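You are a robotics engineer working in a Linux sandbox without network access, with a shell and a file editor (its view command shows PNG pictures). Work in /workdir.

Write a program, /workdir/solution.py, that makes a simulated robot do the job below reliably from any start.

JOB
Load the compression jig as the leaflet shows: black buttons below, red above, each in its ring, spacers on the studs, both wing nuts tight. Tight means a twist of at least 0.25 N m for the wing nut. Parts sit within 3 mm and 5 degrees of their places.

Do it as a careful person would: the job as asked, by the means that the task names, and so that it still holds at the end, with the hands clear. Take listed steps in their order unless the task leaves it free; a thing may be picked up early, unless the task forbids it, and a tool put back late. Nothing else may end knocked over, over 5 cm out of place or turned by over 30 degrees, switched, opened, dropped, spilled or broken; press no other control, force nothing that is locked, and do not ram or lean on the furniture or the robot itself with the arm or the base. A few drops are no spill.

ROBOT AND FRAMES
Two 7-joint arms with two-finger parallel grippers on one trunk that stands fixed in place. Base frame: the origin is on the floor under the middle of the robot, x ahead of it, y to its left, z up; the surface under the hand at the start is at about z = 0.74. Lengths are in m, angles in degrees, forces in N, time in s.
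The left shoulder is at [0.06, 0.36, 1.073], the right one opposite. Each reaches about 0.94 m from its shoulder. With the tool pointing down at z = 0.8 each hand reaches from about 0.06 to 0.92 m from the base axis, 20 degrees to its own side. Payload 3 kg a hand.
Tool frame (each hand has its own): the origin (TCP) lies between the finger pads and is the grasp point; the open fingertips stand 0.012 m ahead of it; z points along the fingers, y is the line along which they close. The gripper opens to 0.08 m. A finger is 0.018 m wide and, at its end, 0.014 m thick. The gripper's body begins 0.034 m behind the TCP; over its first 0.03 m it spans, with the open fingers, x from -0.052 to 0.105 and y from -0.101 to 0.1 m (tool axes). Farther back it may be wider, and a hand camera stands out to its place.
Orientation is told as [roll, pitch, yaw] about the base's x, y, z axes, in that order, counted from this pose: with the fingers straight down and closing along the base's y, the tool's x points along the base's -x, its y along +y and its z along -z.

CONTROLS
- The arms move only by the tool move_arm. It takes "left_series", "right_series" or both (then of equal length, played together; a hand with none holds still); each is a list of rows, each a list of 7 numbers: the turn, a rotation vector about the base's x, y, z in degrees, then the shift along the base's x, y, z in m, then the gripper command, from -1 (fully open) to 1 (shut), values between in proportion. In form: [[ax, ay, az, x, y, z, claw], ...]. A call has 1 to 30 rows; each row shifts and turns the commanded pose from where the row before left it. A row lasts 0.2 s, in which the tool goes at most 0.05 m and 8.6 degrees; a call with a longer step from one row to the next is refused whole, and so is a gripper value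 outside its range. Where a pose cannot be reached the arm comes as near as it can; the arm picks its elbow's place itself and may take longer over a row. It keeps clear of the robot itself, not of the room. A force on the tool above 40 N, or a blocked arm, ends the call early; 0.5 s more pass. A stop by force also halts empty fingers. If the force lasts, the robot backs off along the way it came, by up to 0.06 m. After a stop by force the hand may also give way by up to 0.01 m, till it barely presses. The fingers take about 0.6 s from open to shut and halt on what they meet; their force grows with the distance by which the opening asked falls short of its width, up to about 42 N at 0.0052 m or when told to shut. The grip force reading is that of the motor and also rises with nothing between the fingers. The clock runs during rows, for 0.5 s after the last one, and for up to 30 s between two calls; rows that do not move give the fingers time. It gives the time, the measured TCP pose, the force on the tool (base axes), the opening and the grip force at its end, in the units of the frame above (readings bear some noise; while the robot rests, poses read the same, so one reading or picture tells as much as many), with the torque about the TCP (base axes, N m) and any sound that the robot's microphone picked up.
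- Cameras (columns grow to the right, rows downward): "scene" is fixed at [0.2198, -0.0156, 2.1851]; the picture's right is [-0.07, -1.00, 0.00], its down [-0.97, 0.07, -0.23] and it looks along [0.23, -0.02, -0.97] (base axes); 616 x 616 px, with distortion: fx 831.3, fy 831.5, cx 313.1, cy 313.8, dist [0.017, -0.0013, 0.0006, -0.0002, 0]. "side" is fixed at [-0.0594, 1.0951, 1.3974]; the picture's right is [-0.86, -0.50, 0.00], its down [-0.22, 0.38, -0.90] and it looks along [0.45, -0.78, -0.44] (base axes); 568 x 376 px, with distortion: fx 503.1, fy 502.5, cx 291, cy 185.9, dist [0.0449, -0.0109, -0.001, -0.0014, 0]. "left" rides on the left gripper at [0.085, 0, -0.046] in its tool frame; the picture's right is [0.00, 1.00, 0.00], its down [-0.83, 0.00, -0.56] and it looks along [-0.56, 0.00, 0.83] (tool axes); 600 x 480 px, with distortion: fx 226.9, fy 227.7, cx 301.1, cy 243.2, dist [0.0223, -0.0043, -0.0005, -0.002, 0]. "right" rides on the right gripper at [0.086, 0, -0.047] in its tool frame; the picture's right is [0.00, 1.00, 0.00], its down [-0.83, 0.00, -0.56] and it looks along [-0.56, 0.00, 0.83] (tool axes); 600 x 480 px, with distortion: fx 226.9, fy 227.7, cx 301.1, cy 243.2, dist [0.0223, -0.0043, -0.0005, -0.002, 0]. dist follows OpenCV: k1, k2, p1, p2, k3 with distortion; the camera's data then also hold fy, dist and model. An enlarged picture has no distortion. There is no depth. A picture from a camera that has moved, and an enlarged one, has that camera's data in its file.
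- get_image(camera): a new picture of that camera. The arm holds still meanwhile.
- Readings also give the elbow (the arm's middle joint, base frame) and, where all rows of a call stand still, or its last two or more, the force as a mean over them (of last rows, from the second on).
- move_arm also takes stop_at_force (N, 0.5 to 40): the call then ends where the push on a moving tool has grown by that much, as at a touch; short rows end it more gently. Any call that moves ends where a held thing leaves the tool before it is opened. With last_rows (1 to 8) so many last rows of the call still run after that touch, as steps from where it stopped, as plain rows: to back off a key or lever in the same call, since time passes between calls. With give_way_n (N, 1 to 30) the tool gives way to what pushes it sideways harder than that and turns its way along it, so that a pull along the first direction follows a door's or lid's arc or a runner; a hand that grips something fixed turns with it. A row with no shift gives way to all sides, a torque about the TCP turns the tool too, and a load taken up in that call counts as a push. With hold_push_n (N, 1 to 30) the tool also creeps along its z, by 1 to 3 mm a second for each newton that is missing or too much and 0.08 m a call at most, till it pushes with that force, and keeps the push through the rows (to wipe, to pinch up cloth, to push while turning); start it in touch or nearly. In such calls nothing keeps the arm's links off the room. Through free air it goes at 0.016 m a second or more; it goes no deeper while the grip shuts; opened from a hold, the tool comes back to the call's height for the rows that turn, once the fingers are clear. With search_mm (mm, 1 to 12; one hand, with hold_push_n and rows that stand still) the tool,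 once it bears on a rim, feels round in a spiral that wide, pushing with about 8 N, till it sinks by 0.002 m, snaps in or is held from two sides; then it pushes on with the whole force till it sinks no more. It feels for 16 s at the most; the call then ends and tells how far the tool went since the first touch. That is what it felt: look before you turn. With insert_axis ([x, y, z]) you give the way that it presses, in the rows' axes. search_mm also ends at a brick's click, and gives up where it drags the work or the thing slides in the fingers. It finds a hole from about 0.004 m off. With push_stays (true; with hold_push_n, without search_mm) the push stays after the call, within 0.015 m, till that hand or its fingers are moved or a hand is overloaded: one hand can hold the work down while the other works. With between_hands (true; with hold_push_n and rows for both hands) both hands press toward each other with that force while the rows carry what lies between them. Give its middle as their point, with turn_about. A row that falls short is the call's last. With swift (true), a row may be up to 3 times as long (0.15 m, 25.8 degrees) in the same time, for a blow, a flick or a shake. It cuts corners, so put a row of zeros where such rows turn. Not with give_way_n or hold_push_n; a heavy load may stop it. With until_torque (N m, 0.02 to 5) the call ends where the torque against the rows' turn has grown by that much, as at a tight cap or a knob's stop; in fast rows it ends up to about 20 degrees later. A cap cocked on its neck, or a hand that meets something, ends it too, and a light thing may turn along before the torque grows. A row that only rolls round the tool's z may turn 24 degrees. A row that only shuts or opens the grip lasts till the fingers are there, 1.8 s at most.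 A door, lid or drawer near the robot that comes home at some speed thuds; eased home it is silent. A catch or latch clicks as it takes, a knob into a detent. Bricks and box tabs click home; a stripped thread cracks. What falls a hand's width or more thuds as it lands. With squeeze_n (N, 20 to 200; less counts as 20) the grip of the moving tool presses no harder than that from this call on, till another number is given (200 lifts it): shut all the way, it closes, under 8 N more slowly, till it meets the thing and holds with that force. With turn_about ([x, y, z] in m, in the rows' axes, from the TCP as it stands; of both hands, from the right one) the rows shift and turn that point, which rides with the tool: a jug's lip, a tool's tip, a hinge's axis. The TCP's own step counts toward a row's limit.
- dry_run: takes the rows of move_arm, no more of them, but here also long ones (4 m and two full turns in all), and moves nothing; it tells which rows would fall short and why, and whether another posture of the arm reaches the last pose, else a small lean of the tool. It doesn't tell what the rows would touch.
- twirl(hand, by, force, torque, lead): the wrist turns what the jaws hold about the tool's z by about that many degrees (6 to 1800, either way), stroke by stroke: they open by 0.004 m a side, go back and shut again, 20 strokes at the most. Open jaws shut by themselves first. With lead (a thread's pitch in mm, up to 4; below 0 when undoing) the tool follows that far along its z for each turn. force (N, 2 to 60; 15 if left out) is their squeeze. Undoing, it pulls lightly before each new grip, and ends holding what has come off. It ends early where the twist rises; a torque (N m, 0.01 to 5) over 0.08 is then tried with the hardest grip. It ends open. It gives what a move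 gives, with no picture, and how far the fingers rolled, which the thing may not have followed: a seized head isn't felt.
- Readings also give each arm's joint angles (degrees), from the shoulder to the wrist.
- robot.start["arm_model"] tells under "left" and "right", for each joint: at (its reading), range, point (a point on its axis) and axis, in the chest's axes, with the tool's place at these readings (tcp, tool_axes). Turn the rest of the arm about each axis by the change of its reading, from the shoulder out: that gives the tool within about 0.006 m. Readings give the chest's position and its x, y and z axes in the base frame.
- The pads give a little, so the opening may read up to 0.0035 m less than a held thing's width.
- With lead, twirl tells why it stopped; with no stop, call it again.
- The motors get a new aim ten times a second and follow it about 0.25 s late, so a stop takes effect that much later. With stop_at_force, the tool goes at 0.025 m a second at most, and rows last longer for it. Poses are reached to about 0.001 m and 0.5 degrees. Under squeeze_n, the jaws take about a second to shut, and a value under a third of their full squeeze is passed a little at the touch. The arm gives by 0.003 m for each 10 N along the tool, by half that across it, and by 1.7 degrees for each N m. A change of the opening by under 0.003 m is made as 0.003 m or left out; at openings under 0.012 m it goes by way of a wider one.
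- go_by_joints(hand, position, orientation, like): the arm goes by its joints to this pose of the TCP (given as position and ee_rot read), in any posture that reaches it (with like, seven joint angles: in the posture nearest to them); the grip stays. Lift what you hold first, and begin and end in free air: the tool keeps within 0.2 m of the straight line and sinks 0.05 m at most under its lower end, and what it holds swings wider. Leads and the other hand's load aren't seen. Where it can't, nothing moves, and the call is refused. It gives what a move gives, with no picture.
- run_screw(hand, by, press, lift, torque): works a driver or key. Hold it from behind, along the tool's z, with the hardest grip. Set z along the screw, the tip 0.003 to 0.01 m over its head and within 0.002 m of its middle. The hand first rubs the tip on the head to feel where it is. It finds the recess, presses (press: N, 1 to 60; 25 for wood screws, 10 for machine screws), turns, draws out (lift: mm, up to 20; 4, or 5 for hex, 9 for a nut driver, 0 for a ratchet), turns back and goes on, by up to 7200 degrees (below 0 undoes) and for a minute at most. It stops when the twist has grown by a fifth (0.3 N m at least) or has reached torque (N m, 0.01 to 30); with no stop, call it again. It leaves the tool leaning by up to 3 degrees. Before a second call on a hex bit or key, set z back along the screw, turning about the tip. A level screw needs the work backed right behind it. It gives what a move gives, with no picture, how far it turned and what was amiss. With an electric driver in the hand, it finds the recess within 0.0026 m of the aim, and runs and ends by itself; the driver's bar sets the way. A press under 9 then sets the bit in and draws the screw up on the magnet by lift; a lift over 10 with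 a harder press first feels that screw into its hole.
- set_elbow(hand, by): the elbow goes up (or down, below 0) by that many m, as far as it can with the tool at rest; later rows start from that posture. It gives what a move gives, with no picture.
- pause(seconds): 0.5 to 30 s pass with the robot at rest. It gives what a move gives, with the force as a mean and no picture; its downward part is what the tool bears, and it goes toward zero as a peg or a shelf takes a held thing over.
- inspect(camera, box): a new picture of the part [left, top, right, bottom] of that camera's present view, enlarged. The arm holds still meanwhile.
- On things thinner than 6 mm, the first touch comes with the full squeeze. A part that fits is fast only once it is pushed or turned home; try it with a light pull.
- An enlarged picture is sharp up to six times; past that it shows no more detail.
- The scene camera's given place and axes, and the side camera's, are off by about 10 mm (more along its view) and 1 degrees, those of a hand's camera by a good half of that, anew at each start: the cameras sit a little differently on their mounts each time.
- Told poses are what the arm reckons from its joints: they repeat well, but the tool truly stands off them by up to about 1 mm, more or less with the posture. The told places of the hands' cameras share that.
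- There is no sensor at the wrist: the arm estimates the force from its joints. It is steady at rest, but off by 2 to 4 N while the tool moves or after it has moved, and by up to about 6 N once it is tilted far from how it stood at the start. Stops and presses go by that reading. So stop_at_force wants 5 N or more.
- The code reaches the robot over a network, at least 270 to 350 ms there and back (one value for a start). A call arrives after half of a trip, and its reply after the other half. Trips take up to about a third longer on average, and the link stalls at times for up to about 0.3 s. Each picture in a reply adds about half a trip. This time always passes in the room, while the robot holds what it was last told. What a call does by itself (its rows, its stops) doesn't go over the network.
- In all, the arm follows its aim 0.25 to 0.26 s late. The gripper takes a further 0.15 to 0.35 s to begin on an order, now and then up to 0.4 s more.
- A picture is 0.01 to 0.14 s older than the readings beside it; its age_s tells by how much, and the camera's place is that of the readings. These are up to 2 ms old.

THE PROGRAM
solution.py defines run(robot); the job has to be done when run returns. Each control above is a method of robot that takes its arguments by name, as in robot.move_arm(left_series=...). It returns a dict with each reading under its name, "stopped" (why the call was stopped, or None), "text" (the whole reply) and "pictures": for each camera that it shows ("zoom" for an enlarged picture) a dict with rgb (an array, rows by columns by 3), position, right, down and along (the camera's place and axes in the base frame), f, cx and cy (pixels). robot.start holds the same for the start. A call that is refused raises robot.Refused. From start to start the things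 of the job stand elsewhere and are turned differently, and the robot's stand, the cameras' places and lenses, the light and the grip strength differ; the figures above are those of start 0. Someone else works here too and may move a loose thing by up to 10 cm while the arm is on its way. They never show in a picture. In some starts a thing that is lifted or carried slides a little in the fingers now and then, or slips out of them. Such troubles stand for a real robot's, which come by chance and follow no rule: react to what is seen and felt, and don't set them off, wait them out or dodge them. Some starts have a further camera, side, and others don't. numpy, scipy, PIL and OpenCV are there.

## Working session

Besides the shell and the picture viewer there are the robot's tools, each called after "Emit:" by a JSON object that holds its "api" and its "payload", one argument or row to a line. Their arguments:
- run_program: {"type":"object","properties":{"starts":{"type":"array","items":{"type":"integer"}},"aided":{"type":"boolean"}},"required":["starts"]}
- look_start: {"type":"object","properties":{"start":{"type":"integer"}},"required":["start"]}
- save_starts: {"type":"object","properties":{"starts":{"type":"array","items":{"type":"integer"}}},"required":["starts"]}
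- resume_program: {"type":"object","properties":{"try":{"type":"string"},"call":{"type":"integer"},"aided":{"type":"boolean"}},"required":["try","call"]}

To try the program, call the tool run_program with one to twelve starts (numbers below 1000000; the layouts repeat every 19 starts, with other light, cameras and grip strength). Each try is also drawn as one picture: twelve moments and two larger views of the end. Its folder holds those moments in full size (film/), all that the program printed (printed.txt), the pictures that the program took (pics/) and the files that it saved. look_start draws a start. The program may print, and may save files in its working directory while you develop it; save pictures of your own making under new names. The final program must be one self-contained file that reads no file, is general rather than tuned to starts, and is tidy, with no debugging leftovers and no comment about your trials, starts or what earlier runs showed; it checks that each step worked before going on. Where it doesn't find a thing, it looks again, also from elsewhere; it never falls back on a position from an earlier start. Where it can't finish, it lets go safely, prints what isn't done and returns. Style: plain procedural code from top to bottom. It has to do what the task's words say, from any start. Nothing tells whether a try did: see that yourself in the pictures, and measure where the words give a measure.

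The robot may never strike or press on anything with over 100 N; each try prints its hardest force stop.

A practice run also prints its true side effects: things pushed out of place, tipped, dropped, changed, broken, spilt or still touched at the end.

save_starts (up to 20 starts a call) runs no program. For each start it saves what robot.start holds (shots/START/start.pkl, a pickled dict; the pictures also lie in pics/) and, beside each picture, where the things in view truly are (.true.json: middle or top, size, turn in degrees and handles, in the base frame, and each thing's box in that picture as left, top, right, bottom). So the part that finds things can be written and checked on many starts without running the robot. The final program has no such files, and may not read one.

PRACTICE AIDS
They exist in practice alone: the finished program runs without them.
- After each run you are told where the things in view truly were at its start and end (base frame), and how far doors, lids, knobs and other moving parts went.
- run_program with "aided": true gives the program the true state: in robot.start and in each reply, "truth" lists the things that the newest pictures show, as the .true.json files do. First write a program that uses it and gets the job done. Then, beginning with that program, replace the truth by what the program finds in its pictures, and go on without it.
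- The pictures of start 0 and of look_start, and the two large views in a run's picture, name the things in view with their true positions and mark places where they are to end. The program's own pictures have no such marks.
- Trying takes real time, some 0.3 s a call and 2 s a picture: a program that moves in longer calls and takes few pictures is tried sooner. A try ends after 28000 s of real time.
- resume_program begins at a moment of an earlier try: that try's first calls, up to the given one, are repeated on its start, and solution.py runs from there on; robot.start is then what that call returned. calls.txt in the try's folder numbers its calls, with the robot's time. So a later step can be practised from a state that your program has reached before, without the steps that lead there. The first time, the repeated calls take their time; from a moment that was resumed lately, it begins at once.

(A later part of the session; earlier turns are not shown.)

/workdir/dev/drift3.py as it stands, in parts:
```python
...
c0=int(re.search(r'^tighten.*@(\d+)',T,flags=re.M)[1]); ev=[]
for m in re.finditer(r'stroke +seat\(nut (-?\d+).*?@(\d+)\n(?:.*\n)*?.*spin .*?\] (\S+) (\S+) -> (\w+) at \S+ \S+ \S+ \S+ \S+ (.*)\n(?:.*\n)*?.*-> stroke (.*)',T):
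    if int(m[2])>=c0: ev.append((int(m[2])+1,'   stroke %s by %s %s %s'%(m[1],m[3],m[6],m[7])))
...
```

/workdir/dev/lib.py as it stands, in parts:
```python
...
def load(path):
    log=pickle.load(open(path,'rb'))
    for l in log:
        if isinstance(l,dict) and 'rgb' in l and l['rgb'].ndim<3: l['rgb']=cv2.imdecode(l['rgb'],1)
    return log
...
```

Emit:
{"api": "run_program", "payload": {
  "starts": [110,111,112,113,114,115,116,117,118,119,120,121],
  "aided": true
}}

```text
start 110: the program ran to its end; ended at 2761 s after 1336 calls; force stops 0; side effects: none; picture: runs/045_start110/film.png
truly, at the start (base frame, m): compression jig middle [0.718, 0.0, 0.776], turned -90.0 degrees; spacer ring middle [0.635, -0.067, 0.745], turned 58.0 degrees; spacer ring middle [0.724, 0.388, 0.745], turned 139.0 degrees; rubber button middle [0.692, -0.214, 0.746], turned 111.0 degrees; rubber button middle [0.549, -0.282, 0.746], turned 29.0 degrees; rubber button middle [0.536, -0.362, 0.746], turned 81.0 degrees; middle plate middle [0.772, 0.23, 0.758], turned -66.0 degrees; spacer ring middle [0.639, 0.111, 0.745], turned -120.0 degrees; spacer ring middle [0.656, 0.259, 0.745], turned -95.0 degrees; rubber button middle [0.807, -0.075, 0.746], turned -49.0 degrees; rubber button middle [0.635, -0.182, 0.746], turned -54.0 degrees; rubber button middle [0.679, -0.385, 0.746], turned -133.0 degrees; top plate middle [0.846, 0.262, 0.758], turned -66.0 degrees; wing nut middle [0.571, -0.055, 0.75], turned -117.0 degrees; wing nut middle [0.818, -0.192, 0.75], turned -147.0 degrees
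truly, at the end (base frame, m): compression jig middle [0.71, -0.002, 0.776], turned -90.0 degrees; spacer ring middle [0.711, -0.068, 0.763], turned 134.0 degrees; spacer ring middle [0.711, 0.065, 0.783], turned 95.0 degrees; rubber button middle [0.711, 0.0, 0.764], turned -159.0 degrees; rubber button middle [0.711, -0.036, 0.764], turned 100.0 degrees; rubber button middle [0.711, 0.033, 0.764], turned 126.0 degrees; middle plate middle [0.711, -0.001, 0.774], turned -90.0 degrees; spacer ring middle [0.71, 0.065, 0.763], turned -150.0 degrees; spacer ring middle [0.711, -0.068, 0.783], turned -125.0 degrees; rubber button middle [0.711, -0.002, 0.784], turned -140.0 degrees; rubber button middle [0.712, -0.036, 0.784], turned -24.0 degrees; rubber button middle [0.711, 0.033, 0.784], turned -87.0 degrees; top plate middle [0.711, -0.002, 0.794], turned -90.0 degrees; wing nut middle [0.711, -0.069, 0.809], turned 41.0 degrees; wing nut middle [0.71, 0.065, 0.809], turned -149.0 degrees
The jig is loaded and both wing nuts are tight.

start 111: the simulator could not run this start; take another

start 112: the program ran to its end; ended at 2912 s after 1409 calls; force stops 0; side effects: none; picture: runs/045_start112/film.png
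truly, at the start (base frame, m): compression jig middle [0.622, -0.069, 0.776], turned -23.0 degrees; spacer ring middle [0.806, -0.038, 0.745], turned 169.0 degrees; spacer ring middle [0.549, 0.354, 0.745], turned -82.0 degrees; rubber button middle [0.607, -0.459, 0.746], turned -78.0 degrees; rubber button middle [0.877, -0.059, 0.746], turned 168.0 degrees; rubber button middle [0.713, -0.254, 0.746], turned 113.0 degrees; middle plate middle [0.706, 0.17, 0.758], turned -80.0 degrees; spacer ring middle [0.88, 0.093, 0.745], turned 164.0 degrees; spacer ring middle [0.567, 0.103, 0.745], turned 99.0 degrees; rubber button middle [0.807, -0.304, 0.746], turned 48.0 degrees; rubber button middle [0.772, -0.09, 0.746], turned 162.0 degrees; rubber button middle [0.791, -0.204, 0.746], turned 126.0 degrees; top plate middle [0.785, 0.184, 0.758], turned -80.0 degrees; wing nut middle [0.644, -0.281, 0.75], turned -59.0 degrees; wing nut middle [0.886, -0.258, 0.75], turned 96.0 degrees; plate rest middle [0.746, 0.177, 0.747], turned -80.0 degrees
truly, at the end (base frame, m): compression jig middle [0.621, -0.066, 0.776], turned -35.0 degrees; spacer ring middle [0.676, -0.105, 0.763], turned -165.0 degrees; spacer ring middle [0.566, -0.028, 0.783], turned -136.0 degrees; rubber button middle [0.592, -0.046, 0.764], turned 71.0 degrees; rubber button middle [0.649, -0.086, 0.764], turned 148.0 degrees; rubber button middle [0.621, -0.066, 0.764], turned 154.0 degrees; middle plate middle [0.621, -0.065, 0.774], turned -35.0 degrees; spacer ring middle [0.675, -0.105, 0.783], turned -114.0 degrees; spacer ring middle [0.567, -0.028, 0.763], turned 142.0 degrees; rubber button middle [0.593, -0.046, 0.784], turned 123.0 degrees; rubber button middle [0.615, -0.07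, 0.784], turned -161.0 degrees; rubber button middle [0.647, -0.087, 0.784], turned 173.0 degrees; top plate middle [0.621, -0.065, 0.794], turned -35.0 degrees; wing nut middle [0.675, -0.105, 0.808], turned -180.0 degrees; wing nut middle [0.566, -0.027, 0.809], turned 41.0 degrees
The jig is loaded and both wing nuts are tight.

start 113: the simulator could not run this start; take another

start 114: the simulator could not run this start; take another

start 115: the simulator could not run this start; take another

start 116: the simulator could not run this start; take another

start 117: the simulator could not run this start; take another

start 118: the simulator could not run this start; take another

start 119: the program ran to its end; ended at 2923 s after 1390 calls; force stops 0; side effects: none; picture: runs/045_start119/film.png
truly, at the start (base frame, m): compression jig middle [0.567, 0.012, 0.776], turned -85.0 degrees; spacer ring middle [0.573, 0.381, 0.745], turned 123.0 degrees; spacer ring middle [0.658, 0.051, 0.745], turned 43.0 degrees; rubber button middle [0.675, -0.018, 0.746], turned 15.0 degrees; rubber button middle [0.72, -0.267, 0.746], turned -166.0 degrees; rubber button middle [0.681, -0.143, 0.746], turned -29.0 degrees; middle plate middle [0.708, 0.231, 0.758], turned -105.0 degrees; spacer ring middle [0.787, 0.346, 0.745], turned -51.0 degrees; spacer ring middle [0.58, 0.331, 0.745], turned -43.0 degrees; rubber button middle [0.731, 0.014, 0.746], turned -114.0 degrees; rubber button middle [0.738, -0.199, 0.746], turned -104.0 degrees; rubber button middle [0.659, -0.228, 0.746], turned -133.0 degrees; top plate middle [0.786, 0.211, 0.758], turned -105.0 degrees; wing nut middle [0.848, -0.131, 0.75], turned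 -153.0 degrees; wing nut middle [0.477, -0.161, 0.75], turned 51.0 degrees; plate rest middle [0.747, 0.221, 0.747], turned -105.0 degrees
truly, at the end (base frame, m): compression jig middle [0.574, 0.009, 0.776], turned -88.0 degrees; spacer ring middle [0.577, -0.057, 0.783], turned 79.0 degrees; spacer ring middle [0.577, -0.058, 0.763], turned 14.0 degrees; rubber button middle [0.575, 0.009, 0.764], turned 47.0 degrees; rubber button middle [0.573, 0.044, 0.764], turned -179.0 degrees; rubber button middle [0.576, -0.025, 0.764], turned -42.0 degrees; middle plate middle [0.574, 0.01, 0.774], turned -87.0 degrees; spacer ring middle [0.572, 0.076, 0.783], turned -78.0 degrees; spacer ring middle [0.572, 0.076, 0.763], turned -71.0 degrees; rubber button middle [0.574, 0.01, 0.784], turned -126.0 degrees; rubber button middle [0.573, 0.046, 0.784], turned -72.0 degrees; rubber button middle [0.575, -0.025, 0.784], turned 140.0 degrees; top plate middle [0.574, 0.009, 0.794], turned -87.0 degrees; wing nut middle [0.572, 0.076, 0.809], turned 138.0 degrees; wing nut middle [0.577, -0.058, 0.809], turned -81.0 degrees
The jig is loaded and both wing nuts are tight.

start 120: the simulator could not run this start; take another

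start 121: the simulator could not run this start; take another
```

```bash
cd /workdir && cp dev/final_038.py solution.py; ls -d runs/04[5-9]* | head -3
```

```text
runs/045_start110
runs/045_start111
runs/045_start112
```

```bash
cd /workdir; for d in runs/045_*; do echo "$d: $(ls $d | tr '\n' ' ' | cut -c1-90) | $(grep -h EVAL $d/log.txt 2>/dev/null | head -1) | $(grep -c '"cyc"' $d/cyc.txt 2>/dev/null) | $(tail -1 $d/log.txt 2>/dev/null | cut -c1-80)"; done; cat runs/045_start111/printed.txt 2>/dev/null | tail -5; grep -n "while " solution.py; ps aux --sort=-%cpu | head -5 | cut -c1-200
```

```text
runs/045_start110: calls.txt cyc.txt film film.png log.pkl log.txt pics printed.txt solution.py  | EVAL worst 2.0: 2.0 0.2 1.0 1.0 0.8 1.0 n-0.5 n-0.5 | 8 | END sim 2760 s, real 2130 s, 1334 calls
runs/045_start111: cyc.txt log.txt pics printed.txt solution.py  | EVAL worst 1.9: 1.0 0.7 1.4 1.4 1.7 0.5 n-0.5 n-0.5 | 6 | -> see_nut True
runs/045_start112: calls.txt cyc.txt film film.png log.pkl log.txt pics printed.txt solution.py  | EVAL worst 1.6: 1.0 0.0 0.0 1.4 0.0 1.0 n-0.5 n-0.5 | 8 | END sim 2911 s, real 2382 s, 1407 calls
runs/045_start113: cyc.txt log.txt pics printed.txt solution.py  | EVAL worst 1.6: 1.4 0.9 1.5 0.0 0.6 0.6 n-0.5 n-0.5 | 1 | -> see_nut True
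runs/045_start114: cyc.txt log.txt pics printed.txt solution.py  | EVAL worst 1.7: 1.0 1.2 1.0 1.0 0.2 0.8 n-0.5 n-0.5 | 0 | -> see_nut True
runs/045_start115: cyc.txt log.txt pics printed.txt solution.py  | EVAL worst 1.7: 1.0 1.1 0.6 1.4 1.0 0.6 n-0.5 n-0.5 | 0 | -> see_nut True
runs/045_start116: cyc.txt log.txt pics printed.txt solution.py  | EVAL worst 1.5: 1.4 0.2 0.2 1.0 1.3 1.0 n-0.5 n-0.5 | 2 | -> see_nut True
runs/045_start117: cyc.txt log.txt pics printed.txt solution.py  | EVAL worst 1.4: 1.4 0.5 0.5 1.0 0.5 0.5 n-0.5 n-0.5 | 3 | -> see_nut True
runs/045_start118: cyc.txt log.txt pics printed.txt solution.py  | EVAL worst 7.4: 0.0 0.4 0.6 1.4 7.4 0.6 n-0.5 n-0.5 | 1 | -> see_nut True
runs/045_start119: calls.txt cyc.txt film film.png log.pkl log.txt pics printed.txt solution.py  | EVAL worst 1.4: 0.0 0.7 0.9 0.0 1.2 1.0 n-0.5 n-0.5 | 8 | END sim 2923 s, real 2206 s, 1388 calls
runs/045_start120: cyc.txt log.txt pics printed.txt solution.py  | EVAL worst 10.3: 0.0 2.3 0.8 4.1 10.3 0.8 n-0.5 n-0.5 | 4 | -> see_nut True
runs/045_start121: cyc.txt log.txt pics printed.txt solution.py  | EVAL worst 3.2: 0.0 3.2 0.4 1.0 0.4 2.5 n-0.5 n-0.5 | 6 | -> see_nut True
103:    while spare_reach(s, hand, stance) < 0 and abs(apart(stance, s.shoulder[hand]) - 0.55) > 0.01:
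607:    while score.max() > least:
1363:# runs up to 0.3 N m over the true twist while the wrist turns, so TIGHT stands for 0.5 N m or more.
USER       PID %CPU %MEM    VSZ   RSS TTY      STAT START   TIME COMMAND
agent     9707  4.5  0.0   5984  3228 ?        S    09:20   0:00 bash /dev/fd/3
root         1  0.4  0.3  66236 14224 ?        S<Ll Dec27   4:34 /process_api --firecracker-init --addr 0.0.0.0:2024 --max-ws-buffer-size 32768 --block-local-connections --log-vsock-port 5002 --contro
root      9629  0.0  0.0      0     0 ?        I    09:19   0:00 [kdamond.0]
```

```bash
cd /workdir
ls runs/045_start120/pics | tail -4; for s in 118 120 121; do echo == $s; sed -n '/^tighten/,/EVAL/p' runs/045_start$s/log.txt | grep -E "> gauge_nuts|^  stroke|-> stroke|spin" | sed -E 's/.*seat\(nut (-?66) <[^|]* ([0-9.]+)\|[^>]*>\) (.*)/\1 z\2 by \3/; s/.*spin .* -> (\w+) at [^]]*\] (.*)/\1 \2/; s/.*-> stroke (.*)/\1;/' | tr '\n' ' ' | tr ';' '\n' | cut -c1-150; done
```

```text
986_zoom.json
986_zoom.png
994_zoom.json
994_zoom.png
== 118
  -> gauge_nuts (0.00194 0.000529) -66 z60.1 by 180 20  @395 False w16.3 F[-0.9, -2.9, 1.4] M0.03 (180 False)
 -66 z59.8 by 180 20  @403 False w16.3 F[-3.3, -0.7, 0.5] M0.09 (180 False)
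 -66 z59.4 by 180 20  @411 False w16.3 F[-5.5, -3.2, 1.5] M0.06 (180 False)
 66 z60.2 by 169 10  @419 False w16.3 F[-3.7, 3.5, 1.5] M-0.02 (169 False)
 -66 z58.1 by 70.2 10  @427 False w16.3 F[-0.2, -1.3, 2.0] M-0.09 (70.1 False)
 66 z59.1 by 70.1 10  @435 False w16.3 F[0.5, 2.7, 0.8] M0.01 (70.1 False)
 -66 z56.5 by 70 10  @443 False w17.6 F[-3.0, -2.5, 3.1] M0.29 (70 False)
 66 z58.6 by 70 10  @451 False w17.6 F[-3.6, -1.5, 3.3] M0.23 (70 False)
 -66 z57.9 by 81.9 10  @459 False w17.6 F[-4.1, -3.1, 1.0] M0.32 (81.2 False)
 66 z57.8 by 79.7 10  @467 True w17.3 F[4.0, 3.3, 1.0] M0.3 (59.3 True)
 -66 z57.3 by 70 10  @475 True w17.6 F[-2.0, 0.1, 0.0] M0.34 (22.7 True)
 
== 120
  -> gauge_nuts (0.00285 0.00127) -66 z59.9 by 180 20  @371 False w16.0 F[-0.5, -4.7, 2.3] M0.09 (180 False)
 -66 z60.0 by 180 20  @379 False w16.0 F[-3.0, -2.0, 1.7] M0.09 (180 False)
 -66 z59.2 by 180 20  @387 False w16.0 F[-3.2, -3.0, 1.3] M0.1 (179 False)
 66 z61.0 by 180 20  @395 False w16.0 F[-2.3, 2.3, 1.7] M0.06 (180 False)
 -66 z58.0 by 180 20  @403 False w16.0 F[-2.6, -4.4, 1.0] M0.09 (179 False)
 66 z59.6 by 180 20  @411 False w16.0 F[-1.5, -0.3, 1.0] M0.07 (180 False)
 -66 z58.1 by 127 10  @419 False w16.0 F[-3.1, -3.9, 1.7] M0.21 (127 False)
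 66 z58.7 by 70 10  @427 False w16.0 F[-2.0, -0.9, 1.0] M0.09 (70 False)
 -66 z57.4 by 74.2 10  @435 False w16.9 F[-10.8, -7.2, 9.9] M0.33 (74.1 False)
 66 z56.2 by 70 10  @443 True w16.3 F[2.8, 2.7, 1.3] M0.22 (27.3 True)
 -66 z56.9 by 70 10  @451 True w16.5 F[-4.0, -4.0, 8.4] M0.05 (25.7 True)
 
== 121
  -> gauge_nuts (0.00255 0.00122) -66 z60.8 by 180 20  @536 False w16.1 F[-0.5, -4.0, 0.4] M0.25 (180 False)
 -66 z60.2 by 180 20  @544 False w16.1 F[-2.8, -4.1, -2.1] M0.14 (180 False)
 -66 z59.3 by 180 20  @552 False w16.1 F[-3.0, -6.5, -1.9] M0.22 (180 False)
 66 z60.1 by 180 20  @560 False w16.1 F[6.2, 1.5, 0.7] M0.03 (180 False)
 -66 z58.7 by 180 20  @568 False w16.1 F[-4.2, -4.5, 0.9] M-0.16 (179 False)
 66 z61.2 by 180 10  @578 False w16.1 F[-2.6, 3.7, 0.0] M0.05 (180 False)
 -66 z58.2 by 70 10  @586 False w16.1 F[-3.4, -4.9, -0.4] M0.12 (70.1 False)
 66 z58.7 by 86.2 10  @594 False w16.1 F[4.6, 0.7, -2.1] M0.25 (86.1 False)
 -66 z57.4 by 70 10  @602 False w16.1 F[-3.2, -3.7, 0.3] M0.35 (69.8 False)
 66 z58.9 by 70.9 10  @610 True w16.8 F[-0.8, -1.4, -2.0] M0.2 (34 True)
 -66 z58.0 by 70 10  @618 False w17.1 F[0.2, -4.3, 0.0] M0.73 (68.7 False)
 -66 z57.0 by 70 10  @626 True w16.8 F[-2.0, 0.3, 0.2] M0.19 (33.3 True)
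 
```

```bash
cd /workdir && cat > dev/cyc.py <<'E'
import sys,glob,json,numpy as np,collections
tot=collections.Counter(); ev=collections.Counter()
for d in sorted(glob.glob('/workdir/runs/%s_start*'%sys.argv[1])):
    try: E=[json.loads(l) for l in open(d+'/cyc.txt')]
    except Exception: continue
    def P(e):
        J=[t for t in e['truth'] if t[0]=='com']
        if not J: return None
        a=np.radians(J[0][2]); R=np.array([[np.cos(a),-np.sin(a)],[np.sin(a),np.cos(a)]])
        B=[np.r_[(np.array(t[1][:2])-J[0][1][:2])@R*1e3,t[1][2]>0.775] for t in e['truth'] if t[0]=='rub']
        return np.array(sorted(B,key=lambda q:q[0]+1000*q[2]))[:,:2]-[[-35,0],[0,0],[35,0]]*2 if len(B)==6 else None
    # angle still to go to the end of the cycle, per nut
    rest=[0,0]; 
    for i in range(len(E)-1,-1,-1):
        e=E[i]
        if e['t']=='un': rest=[0,0]
        if e['t']=='str': e['after']=list(rest); rest[e['k']]+=e['turned']+e['slip']*0
    last=None; acts=[]; strat=None; first=None
    for e in E:
        if e['t']=='pos':
            p=P(e)
            if p is None: continue
            if first is None: first=p; print(d[-8:],'begins',' '.join('%.1f,%.1f'%tuple(q) for q in p))
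            if last is not None:
                ch=p-last; k=np.linalg.norm(ch,axis=1).argmax()
                if np.linalg.norm(ch[k])>1.9:
                    print('   ',strat,'btn',k,last[k].round(1),'->',p[k].round(1),[(a['t'],a['k'],round(a.get('turned',a.get('by'))),a.get('tight'),np.round(a.get('after',0)).tolist()) for a in acts]); ev[strat if acts and acts[-1]['t']=='str' else 'un']+=1
            last=p; acts=[]
        elif e['t']=='cyc': strat=(e['least'],e['pace']); tot[strat]+=1
        else: acts.append(e)
    if last is not None: print('    ends  ',' '.join('%.1f,%.1f'%tuple(q) for q in last))
print(tot,ev)
E
python3 dev/cyc.py 045 | cut -c1-170 | head -70
```

```text
start110 begins -0.0,0.2 -2.0,0.1 -1.0,-0.2 -0.0,-0.8 -0.0,-1.0 -1.0,-0.2
    ends   0.0,1.0 -2.0,1.0 -1.0,1.0 0.0,1.0 0.0,1.0 -1.0,2.0
start111 begins -0.7,-0.2 1.0,-0.2 -0.1,1.4 0.7,1.6 -0.8,1.2 -0.3,0.4
    (140, 10) btn 2 [ 0.5 -0.2] -> [-0.3  1.6] [('str', 1, 140, False, [104.0, 29.0])]
    ends   -0.5,0.2 1.0,-0.2 0.5,-0.2 0.6,1.0 -0.8,1.2 0.5,-0.2
start112 begins 0.0,-0.0 -0.5,0.9 -0.0,0.0 0.0,-0.0 -1.4,0.3 -0.5,0.9
    (70, 10) btn 2 [-1.2 -0.7] -> [0.5 0.4] [('un', 1, 90, None, 0)]
    (140, 10) btn 0 [0.6 0.9] -> [ 0.3 -1.1] [('str', 0, 124, True, [0.0, 33.0])]
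    ends   -0.2,-0.3 0.0,0.0 -0.6,-0.3 0.6,0.3 -2.6,-6.7 -1.7,-2.3
start113 begins 0.2,0.9 1.2,-0.7 1.4,0.7 -0.4,-0.4 0.0,0.0 0.4,0.4
    ends   -1.0,0.9 -0.3,1.0 0.4,1.0 -1.7,-0.4 -1.0,-0.3 0.4,1.0
start114 begins 0.0,1.2 0.0,1.0 1.0,-0.3 -0.0,0.2 0.0,1.0 0.0,0.8
    ends   0.0,0.6 0.0,0.0 1.0,0.4 -0.0,-0.4 0.0,1.0 0.0,0.4
start115 begins 0.9,0.6 -1.0,-0.1 0.1,-0.6 0.9,-0.4 1.1,-0.9 0.1,-0.6
    None btn 3 [ 1.9 -0.3] -> [1.8 1.7] [('un', 1, 90, None, 0)]
    ends   0.9,0.6 -1.1,0.9 0.1,-0.6 1.9,0.7 1.0,0.1 0.1,0.4
start116 begins -0.0,-0.2 -1.0,1.0 0.0,0.2 -1.0,0.7 0.0,-1.0 -1.0,0.2
    ends   1.0,-0.8 0.0,0.0 0.1,-0.2 -1.0,-0.9 0.2,-3.0 -1.9,-0.3
start117 begins -0.5,0.2 1.2,0.8 -0.5,0.0 0.5,-0.0 1.0,-0.2 0.5,-0.2
    ends   -1.5,-0.3 0.2,1.0 -0.6,-0.4 -0.5,-0.5 0.0,0.0 0.4,-0.5
start118 begins -0.0,0.4 0.0,0.0 -0.0,0.6 -0.1,7.4 1.0,1.0 -0.0,0.6
    None btn 3 [0. 6.] -> [1. 9.] [('un', 0, 170, None, 0)]
    (35, 10) btn 3 [ 1. 10.] -> [ 1.8 12.4] [('str', 1, 37, False, [19.0, 167.0])]
    (35, 10) btn 3 [ 1.8 12.4] -> [ 2.7 14.4] [('str', 0, 19, True, [0.0, 167.0])]
    ends   -0.0,-0.2 0.0,0.0 -0.0,1.2 3.5,12.9 1.0,0.0 0.0,0.2
start119 begins -0.1,0.7 0.0,0.0 -0.8,0.4 -1.2,-0.2 0.0,0.0 -0.9,-0.6
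    ends   -0.0,0.2 0.0,1.0 -1.0,0.8 -2.0,0.3 -1.0,0.0 -1.0,-0.2
start120 begins -2.2,0.5 0.0,0.0 -0.8,-0.2 1.0,10.2 1.5,3.8 0.3,0.7
    None btn 3 [ 1.  10.2] -> [ 1.2 12.2] [('un', 0, 90, None, 0)]
    (70, 4) btn 3 [ 2.5 14.1] -> [ 3.7 15.9] [('str', 0, 72, False, [85.0, 126.0])]
    (70, 4) btn 3 [ 3.7 15.9] -> [ 5.8 19.2] [('str', 1, 70, False, [85.0, 56.0])]
    (70, 4) btn 3 [ 5.8 19.2] -> [10.2 23.1] [('str', 0, 85, True, [0.0, 56.0])]
    (70, 4) btn 3 [10.2 23.1] -> [14.  27.6] [('str', 1, 56, True, [0, 0])]
    (70, 4) btn 3 [14.  27.6] -> [16.5 28.3] [('un', 0, 90, None, 0)]
    (70, 10) btn 3 [18. 29.] -> [20. 31.] [('str', 1, 70, False, [0.0, 51.0])]
    (70, 10) btn 3 [20. 31.] -> [21.4 32.4] [('str', 1, 51, True, [0, 0])]
    (35, 10) btn 3 [22.7 35.4] -> [24.8 34.8] [('str', 1, 35, False, [0.0, 61.0])]
    (35, 10) btn 2 [-3.4  0. ] -> [-5.6  0.6] [('str', 1, 26, True, [0, 0])]
    (140, 10) btn 3 [26.8 37.2] -> [63.1  1.4] [('un', 0, 90, None, 0)]
    ends   -5.4,-0.3 -1.3,1.8 -12.3,48.2 63.0,2.4 12.5,17.2 3.8,4.1
start121 begins 3.2,0.2 0.0,0.0 -0.3,-0.1 0.3,0.1 -0.7,0.7 -2.5,0.6
    ends   2.5,0.8 0.0,0.0 -1.1,0.6 -0.4,0.8 -1.4,1.4 -3.9,0.5
Counter({(35, 10): 13, (140, 10): 13, (70, 4): 11, (70, 10): 10}) Counter({'un': 6, (35, 10): 4, (70, 4): 4, (140, 10): 2, (70, 10): 2})
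```

```bash
cd /workdir && python3 - <<'E'
import cv2,numpy as np,glob,json
rows=[]
for st in (118,120,121):
    fs=[f for f in sorted(glob.glob('runs/045_start%d/pics/*_zoom.json'%st)) if json.load(open(f))['position'][2]<0.84]
    print(st,[f[-13:-10] for f in fs])
    im=cv2.imread(fs[0][:-4]+'png'); im=cv2.resize(im,(1000,800),interpolation=cv2.INTER_CUBIC)[200:620]; im=np.clip(255*(im/255.*(170/np.percentile(im,80)))**0.7,0,255).astype('u1'); cv2.putText(im,str(st),(5,25),0,0.8,(0,0,255),2); rows.append(im)
cv2.imwrite('dev/m.png',np.vstack(rows))
E
for s in 118 120 121; do grep -E "check_seat (True|False) seat\(red" runs/045_start$s/log.txt | tail -3 | cut -c1-90 | tr '\n' ' '; echo; done
```

```text
118 ['094', '113', '133', '203', '220', '441', '442', '443']
120 ['090', '109', '128', '195', '416', '417', '418']
121 ['090', '124', '143', '160', '236', '254', '271', '589', '590', '591']
  -> check_seat True seat(red 0 <-1.0 -0.7 38.5|-0.0 0.0 -0.0>)   -> check_seat True seat(red -35 <-35.8 -0.7 38.5|-0.0 0.0 -0.0>)   -> check_seat True seat(red 35 <35.0 -0.4 38.5|-0.0 -0.0 -0.0>) 
  -> check_seat True seat(red 0 <0.6 -0.3 38.5|-0.0 -0.0 0.0>)   -> check_seat True seat(red -35 <-34.4 -0.1 38.5|-0.0 -0.0 0.0>)   -> check_seat True seat(red 35 <35.6 0.4 38.5|-0.0 -0.0 0.0>) 
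  -> check_seat True seat(red 0 <-0.3 -0.1 38.5|0.0 0.0 0.0>)   -> check_seat True seat(red -35 <-34.0 -0.1 38.5|0.0 -0.0 -0.0>)   -> check_seat True seat(red 35 <34.8 0.1 38.5|0.0 -0.0 0.0>) 
```

View /workdir/dev/m.png

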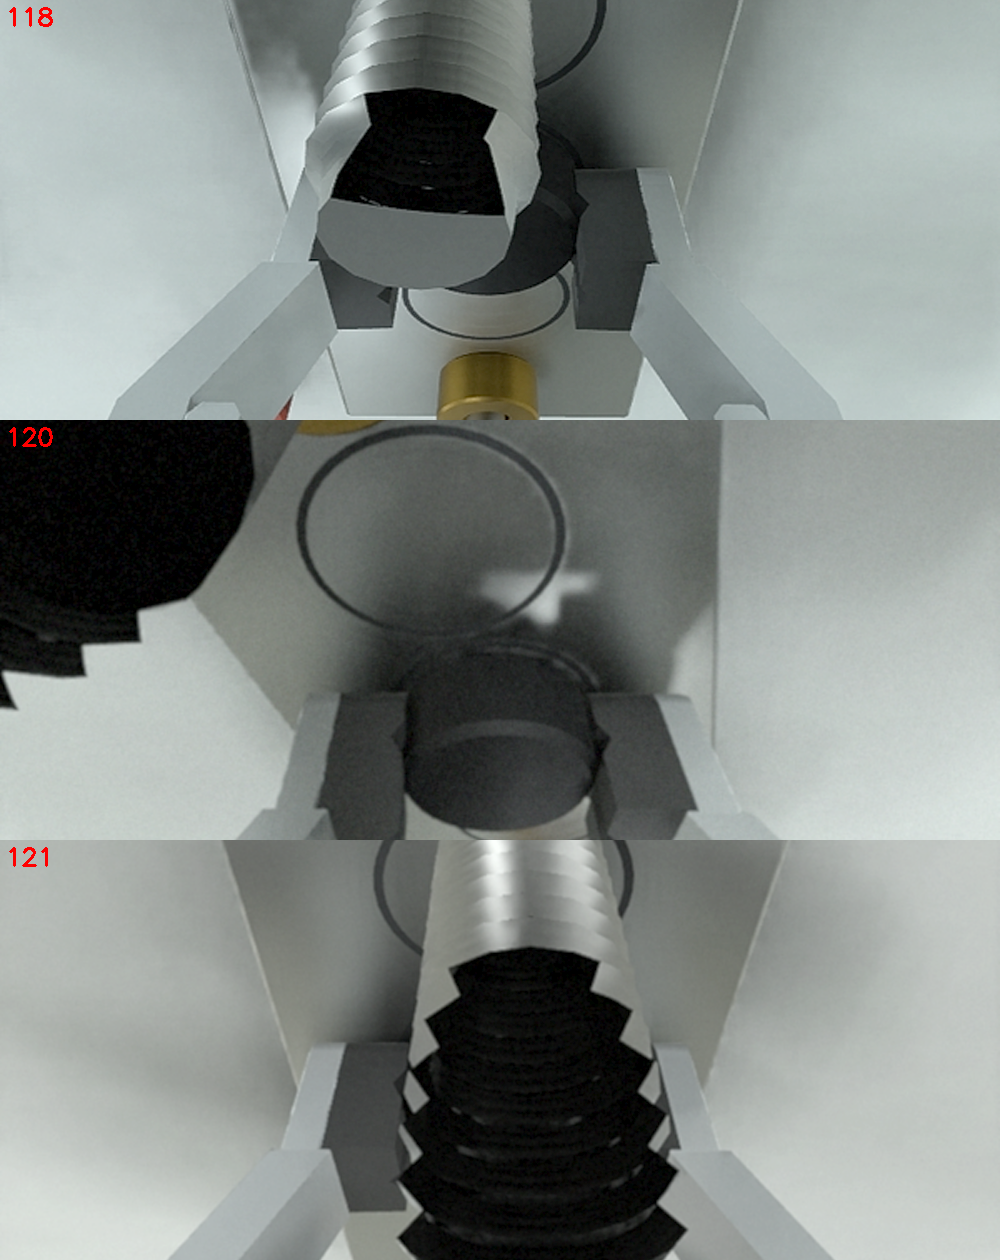

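```bash
cd /workdir && python3 - <<'E'
import cv2,numpy as np,glob,json
rows=[]
for st,n in ((118,441),(120,416),(121,589)):
    im=cv2.imread('runs/045_start%d/pics/%d_zoom.png'%(st,n)); im=cv2.resize(im,(900,720),interpolation=cv2.INTER_CUBIC)[190:560]; im=np.clip(255*(im/255.*(170/np.percentile(im,80)))**0.7,0,255).astype('u1'); cv2.putText(im,str(st),(5,25),0,0.8,(0,0,255),2); rows.append(im)
cv2.imwrite('dev/m.png',np.vstack(rows))
E
```

```text
(no output)
```

View /workdir/dev/m.png

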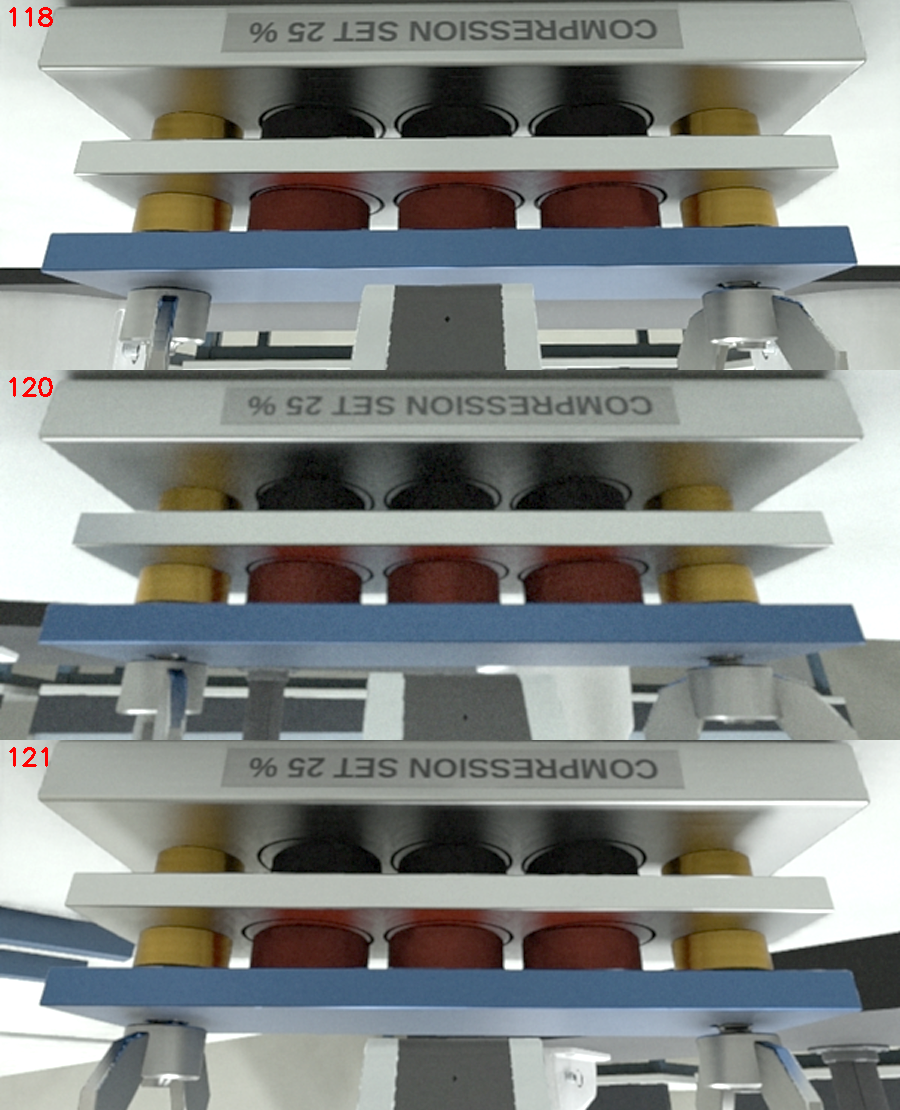

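```bash
cd /workdir && cat > dev/rest.py <<'E'
def run(robot):
    for k in range(5):
        T = {}
        for cam in ('left', 'right'):
            for t in robot.get_image(camera=cam).get('truth') or []:
                T[tuple(t['centre'])] = t
        print(k * 60, [(round(t['centre'][0] * 1e3), round(t['centre'][1] * 1e3), t['yaw']) for t in T.values() if t['name'].startswith('rub') and t['centre'][2] > 0.775])
        robot.pause(seconds=30); robot.pause(seconds=30)
E
cp dev/rest.py solution.py; python3 - <<'E'
import glob,json,numpy as np,re
for d in sorted(glob.glob('/workdir/runs/045_start*')):
    T=open(d+'/log.txt').read(); g=re.search(r'> gauge_nuts (.*)',T)[1]; first=T[T.index('\ntighten'):T.index('EVAL')]
    E=[json.loads(l) for l in open(d+'/cyc.txt')]
    print(d[-3:],g,re.search(r'spin +(\w+)',first)[1],len(re.findall('-> stroke',first)),re.search(r'EVAL worst (\S+)',T)[1])
    if d[-3:] in('112','116','121','118'):
        out=[]
        for e in E:
            if e['t']=='cyc': out.append('\n  [%d,%d]'%(e['least'],e['pace']))
            elif e['t']=='un': out.append('u')
            elif e['t']=='str': out.append('AB'[e['k']]+'*'*e['tight'])
            else:
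                J=[t for t in e['truth'] if t[0]=='com'][0]; a=np.radians(J[2]); R=np.array([[np.cos(a),-np.sin(a)],[np.sin(a),np.cos(a)]])
                B=sorted([(np.array(t[1][:2])-J[1][:2])@R*1e3 for t in e['truth'] if t[0]=='rub' and t[1][2]>0.775],key=lambda q:q[0])
                if len(B)==3: out.append('%.0f'%({'112':B[1][1],'116':B[1][1],'121':B[2][0]-35,'118':B[0][1]}[d[-3:]]))
        print(' '.join(out))
E
```

```text
110 (0.00194 0.00135) right 10 2.0:
111 (0.00222 0.0015) right 12 1.9:
112 (0.00145 8.21e-05) right 11 1.6:
0 u -1 u -1 u -1 u 
  [70,10] -1 A -1 B -1 A -1 B -1 A -1 B 0 A 0 B* 0 A -1 A* -1 u -1 u 0 u 0 u 
  [35,10] -1 B -1 A -1 B -1 A 0 B 0 A 0 B -1 A -1 B -1 A -1 B -1 A -1 B* -2 A -2 A* -2 u -2 u -2 u -2 u 
  [140,10] -2 A -2 B -2 B -2 A* -2 B* -2 u -2 u -2 u -2 u 
  [70,4] -2 A -2 B -2 A -2 B -1 A -1 B* -2 A -3 A* -2 u -2 u -2 u -2 u 
  [70,10] -2 A -2 B -2 A -2 B -2 A -3 B -3 A -3 B* -3 A* -4 u -4 u -3 u -4 u 
  [35,10] -3 B -4 A -4 B -3 A -3 B -3 A -3 B -4 A -4 B -3 A -3 B -3 A -3 B* -5 A -5 A* -5 u -5 u -5 u -5 u 
  [140,10] -5 B -5 A -5 B -5 A* -5 B* -5 u -5 u -5 u -5 u 
  [70,4] -5 A -5 B -5 A -5 B -5 A -5 B -5 A* -6 B* -7
113 (0.0015 0.00067) right 10 1.6:
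114 (0.0018 0.000115) right 9 1.7:
115 (0.00146 0.0017) right 13 1.7:
116 (0.00196 0.00116) right 12 1.5:
-1 u -1 u -1 u -1 u 
  [35,10] -1 A -1 B -1 A -1 B -1 A -1 B -1 A -2 B -2 A -2 B -2 A -2 B -2 A* -2 B -2 B -2 B* -2 u -2 u -2 u -2 u 
  [140,10] -2 A -2 B -2 B -2 A* -2 B* -3 u -3 u -3
117 (0.000539 0.0017) right 9 1.4:
118 (0.00194 0.000529) right 11 7.4:
7 u 7 u 6 u 9 u 
  [35,10] 9 A 9 B 9 A 9 B 9 A 9 B 9 A 10 B 12 A* 14 B 15 B 15 B 15 B 14 B* 13 u 13 u 13 u 13
119 (0.00241 6.05e-05) right 9 1.4:
120 (0.00285 0.00127) right 11 10.3:
121 (0.00255 0.00122) right 12 3.2:
-2 u -2 u -4 u -3 u 
  [35,10] -3 A -3 B -3 A -3 B -3 A -3 B -3 A -3 B -3 A -3 B -2 A -2 B -3 A -2 B* -3 A* -4 u -4 u -3 u -3 u 
  [140,10] -3 B -3 A -3 B -3 A* -3 B* -3 u -3 u -3 u -3 u 
  [70,4] -3 B -3 A -3 B -3 A -2 B -3 A -2 B* -2 A* -2 u -2 u -3 u -3 u 
  [70,10] -3 B -4 A -4 B -3 A -3 B -2 A -2 B* -2 A -2 A* -3 u -3 u -3 u -3 u 
  [35,10] -3 A -3 B -2 A -2 B -2 A -2 B -2 A -2 B -2 A -2 B -2 A -3 B -3 A -3 B* -3 A* -3 u -3 u -3 u -4 u 
  [140,10] -4 A -3 B -2 A -2 B* -2 A* -2 u -3 u -3 u -4
```

Emit:
{"api": "resume_program", "payload": {
  "try": "038_start101",
  "call": 569,
  "aided": true
}}

```text
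start 101: the program ran to its end; ended at 1496 s after 20 calls; force stops 0; side effects: none; picture: runs/046_start101/film.png
truly, at the start (base frame, m): compression jig middle [0.547, -0.058, 0.776], turned -77.0 degrees; spacer ring middle [0.726, 0.055, 0.745], turned 59.0 degrees; spacer ring middle [0.464, 0.053, 0.745], turned -180.0 degrees; rubber button middle [0.633, -0.167, 0.746], turned 6.0 degrees; rubber button middle [0.624, -0.355, 0.746], turned -89.0 degrees; rubber button middle [0.354, -0.198, 0.746], turned -15.0 degrees; middle plate middle [0.552, 0.173, 0.758], turned -91.0 degrees; spacer ring middle [0.434, 0.261, 0.745], turned 40.0 degrees; spacer ring middle [0.759, 0.216, 0.745], turned 26.0 degrees; rubber button middle [0.444, -0.352, 0.746], turned -73.0 degrees; rubber button middle [0.481, -0.262, 0.746], turned -82.0 degrees; rubber button middle [0.577, -0.392, 0.746], turned 180.0 degrees; top plate middle [0.632, 0.172, 0.758], turned -91.0 degrees; wing nut middle [0.57, -0.331, 0.75], turned -137.0 degrees; wing nut middle [0.582, -0.249, 0.75], turned 91.0 degrees; plate rest middle [0.592, 0.172, 0.747], turned -91.0 degrees
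truly, at the end (base frame, m): compression jig middle [0.551, -0.058, 0.776], turned -82.0 degrees; spacer ring middle [0.542, 0.008, 0.763], turned 153.0 degrees; spacer ring middle [0.561, -0.124, 0.763], turned 172.0 degrees; rubber button middle [0.551, -0.058, 0.764], turned -31.0 degrees; rubber button middle [0.546, -0.023, 0.764], turned -6.0 degrees; rubber button middle [0.555, -0.091, 0.764], turned 8.0 degrees; middle plate middle [0.551, -0.058, 0.774], turned -83.0 degrees; spacer ring middle [0.542, 0.008, 0.783], turned 25.0 degrees; spacer ring middle [0.56, -0.124, 0.783], turned -12.0 degrees; rubber button middle [0.557, -0.093, 0.784], turned -21.0 degrees; rubber button middle [0.552, -0.059, 0.784], turned -59.0 degrees; rubber button middle [0.549, -0.022, 0.784], turned -144.0 degrees; top plate middle [0.552, -0.058, 0.794], turned -82.0 degrees; wing nut middle [0.542, 0.008, 0.809], turned 171.0 degrees; wing nut middle [0.56, -0.124, 0.809], turned 155.0 degrees
0 [(557, -93, -21.0), (552, -59, -59.0), (549, -22, -144.0)]
60 [(557, -93, -21.0), (552, -59, -59.0), (549, -22, -144.0)]
120 [(557, -93, -21.0), (552, -59, -59.0), (549, -22, -144.0)]
180 [(557, -93, -21.0), (552, -59, -59.0), (549, -22, -144.0)]
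240 [(557, -93, -21.0), (552, -59, -59.0), (549, -22, -144.0)]
```

```bash
cd /workdir && cp dev/final_038.py solution.py
```

```text
(no output)
```

```bash
cd /workdir && cat > dev/cyc2.py <<'E'
import sys,glob,json,numpy as np
for st in sys.argv[2:]:
    E=[json.loads(l) for l in open('/workdir/runs/%s_start%s/cyc.txt'%(sys.argv[1],st))]
    ang=None; out=[]; cmd=[0,0]; jy=None
    for e in E:
        if e['t']=='cyc': out.append('\n [%d,%d]'%(e['least'],e['pace']))
        elif e['t']=='un': cmd[e['k']]-=e['by']; lastk=None
        elif e['t']=='str': cmd[e['k']]+=e['turned']; lastk=e
        else:
            J=[t for t in e['truth'] if t[0]=='com'][0]; a=np.radians(J[2]); ux=np.array([np.cos(a),np.sin(a)])
            N=sorted([t for t in e['truth'] if t[0]=='win'],key=lambda t:(np.array(t[1][:2])-J[1][:2])@ux)
            if len(N)<2: continue
            y=np.array([-(t[2]-J[2]) for t in N])
            if ang is None: y0=y; ang=np.zeros(2); cmd=[0,0]; lastk=None; jy=J[2]; continue
            exp=ang+cmd; ang=exp+(y-y0-exp+180)%360-180; cmd=[0,0]
            if lastk and ang.max()>-130: out.append('%s%s(%.0f %.0f)'%('AB'[lastk['k']],'*'*lastk['tight'],*ang)+('j%+.0f'%(J[2]-jy) if abs(J[2]-jy)>1 else ''))
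            jy=J[2]
    print(st,' '.join(out))
E
python3 dev/cyc2.py 045 112 119 118
```

```text
112 
 [70,10] A(-177 -102) B(-106 -102) A(-106 -32) B(-50 -32) A(-50 24) B*(-27 24) A(-27 79) A*(-26 129) 
 [35,10] B(-213 -114) A(-213 -79) B(-175 -79) A(-175 -44) B(-141 -44) A(-141 -9) B(-106 -9) A(-106 26) B(-81 24) A(-82 48) B(-49 48) A(-50 82) B*(-17 81) A(-17 114) A*(-16 125) 
 [140,10] A(-259 22) B(-150 22) B(-23 22) A*(-24 57) B*(-15 57) 
 [70,4] A(-260 -115) B(-166 -115) A(-166 -45) B(-96 -45) A(-96 25) B*(-45 24) A(-45 82) A*(-45 120) 
 [70,10] A(-294 -56) B(-205 -56) A(-205 14) B(-134 14) A(-135 81) B(-76 79) A(-76 146) B*(-34 144) A*(-35 156) 
 [35,10] B(-237 -91) A(-237 -56) B(-200 -56) A(-200 -20) B(-165 -20) A(-165 15) B(-130 15) A(-131 48) B(-106 47) A(-106 72) B(-72 70) A(-73 107) B*(-55 106) A(-56 125) A*(-55 142) 
 [140,10] B(-163 -106) A(-163 32) B(-35 31) A*(-36 144) B*(-18 144) 
 [70,4] A(-268 30) B(-199 30) A(-199 99) B(-134 93) A(-141 156) B(-70 147) A*(-71 161) B*(-54 160)
119 
 [70,4] B(-105 -182) A(-105 -111) B(-35 -111) A(-35 -43) B*(11 -43) A*(11 -36) 
 [70,10] A(-179 -129) B(-109 -129) A(-109 -58) B(-39 -58) A(-40 -2) B(17 -2) A*(17 1) B*(25 1) 
 [35,10] A(-164 -94) B(-128 -94) A(-128 -59) B(-92 -58) A(-92 -24) B(-58 -24) A(-58 1) B(-33 1) A(-33 33) B*(-14 33) A*(-14 38) 
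 [140,10] A(-133 -85) A(-133 40) B*(-48 40) A*(-48 47) 
 [70,4] A(-307 -129) B(-205 -129) A(-205 -59) B(-134 -59) A(-134 10) B(-66 10) A*(-66 45) B*(-31 45) 
 [70,10] A(-218 -117) B(-148 -117) A(-148 -47) B(-77 -47) A(-77 12) B(-22 12) A*(-23 23) B*(0 23) 
 [35,10] A(-170 -126) B(-134 -126) A(-134 -91) B(-98 -91) A(-98 -55) B(-63 -55) A(-63 -21) B(-31 -21) A(-31 4) B(-7 4) A*(-6 10) B(13 9) B*(16 9) 
 [140,10] B(7 -240) A(7 -89) B*(56 -89) A*(56 -49)
118 
 [35,10] A(-149 -107) B(-116 -107) A(-116 -80) B(-82 -80) A*(-82 -68) B(-66 -68) B(-44 -68) B(-19 -68) B(2 -68) B*(15 -69)
```

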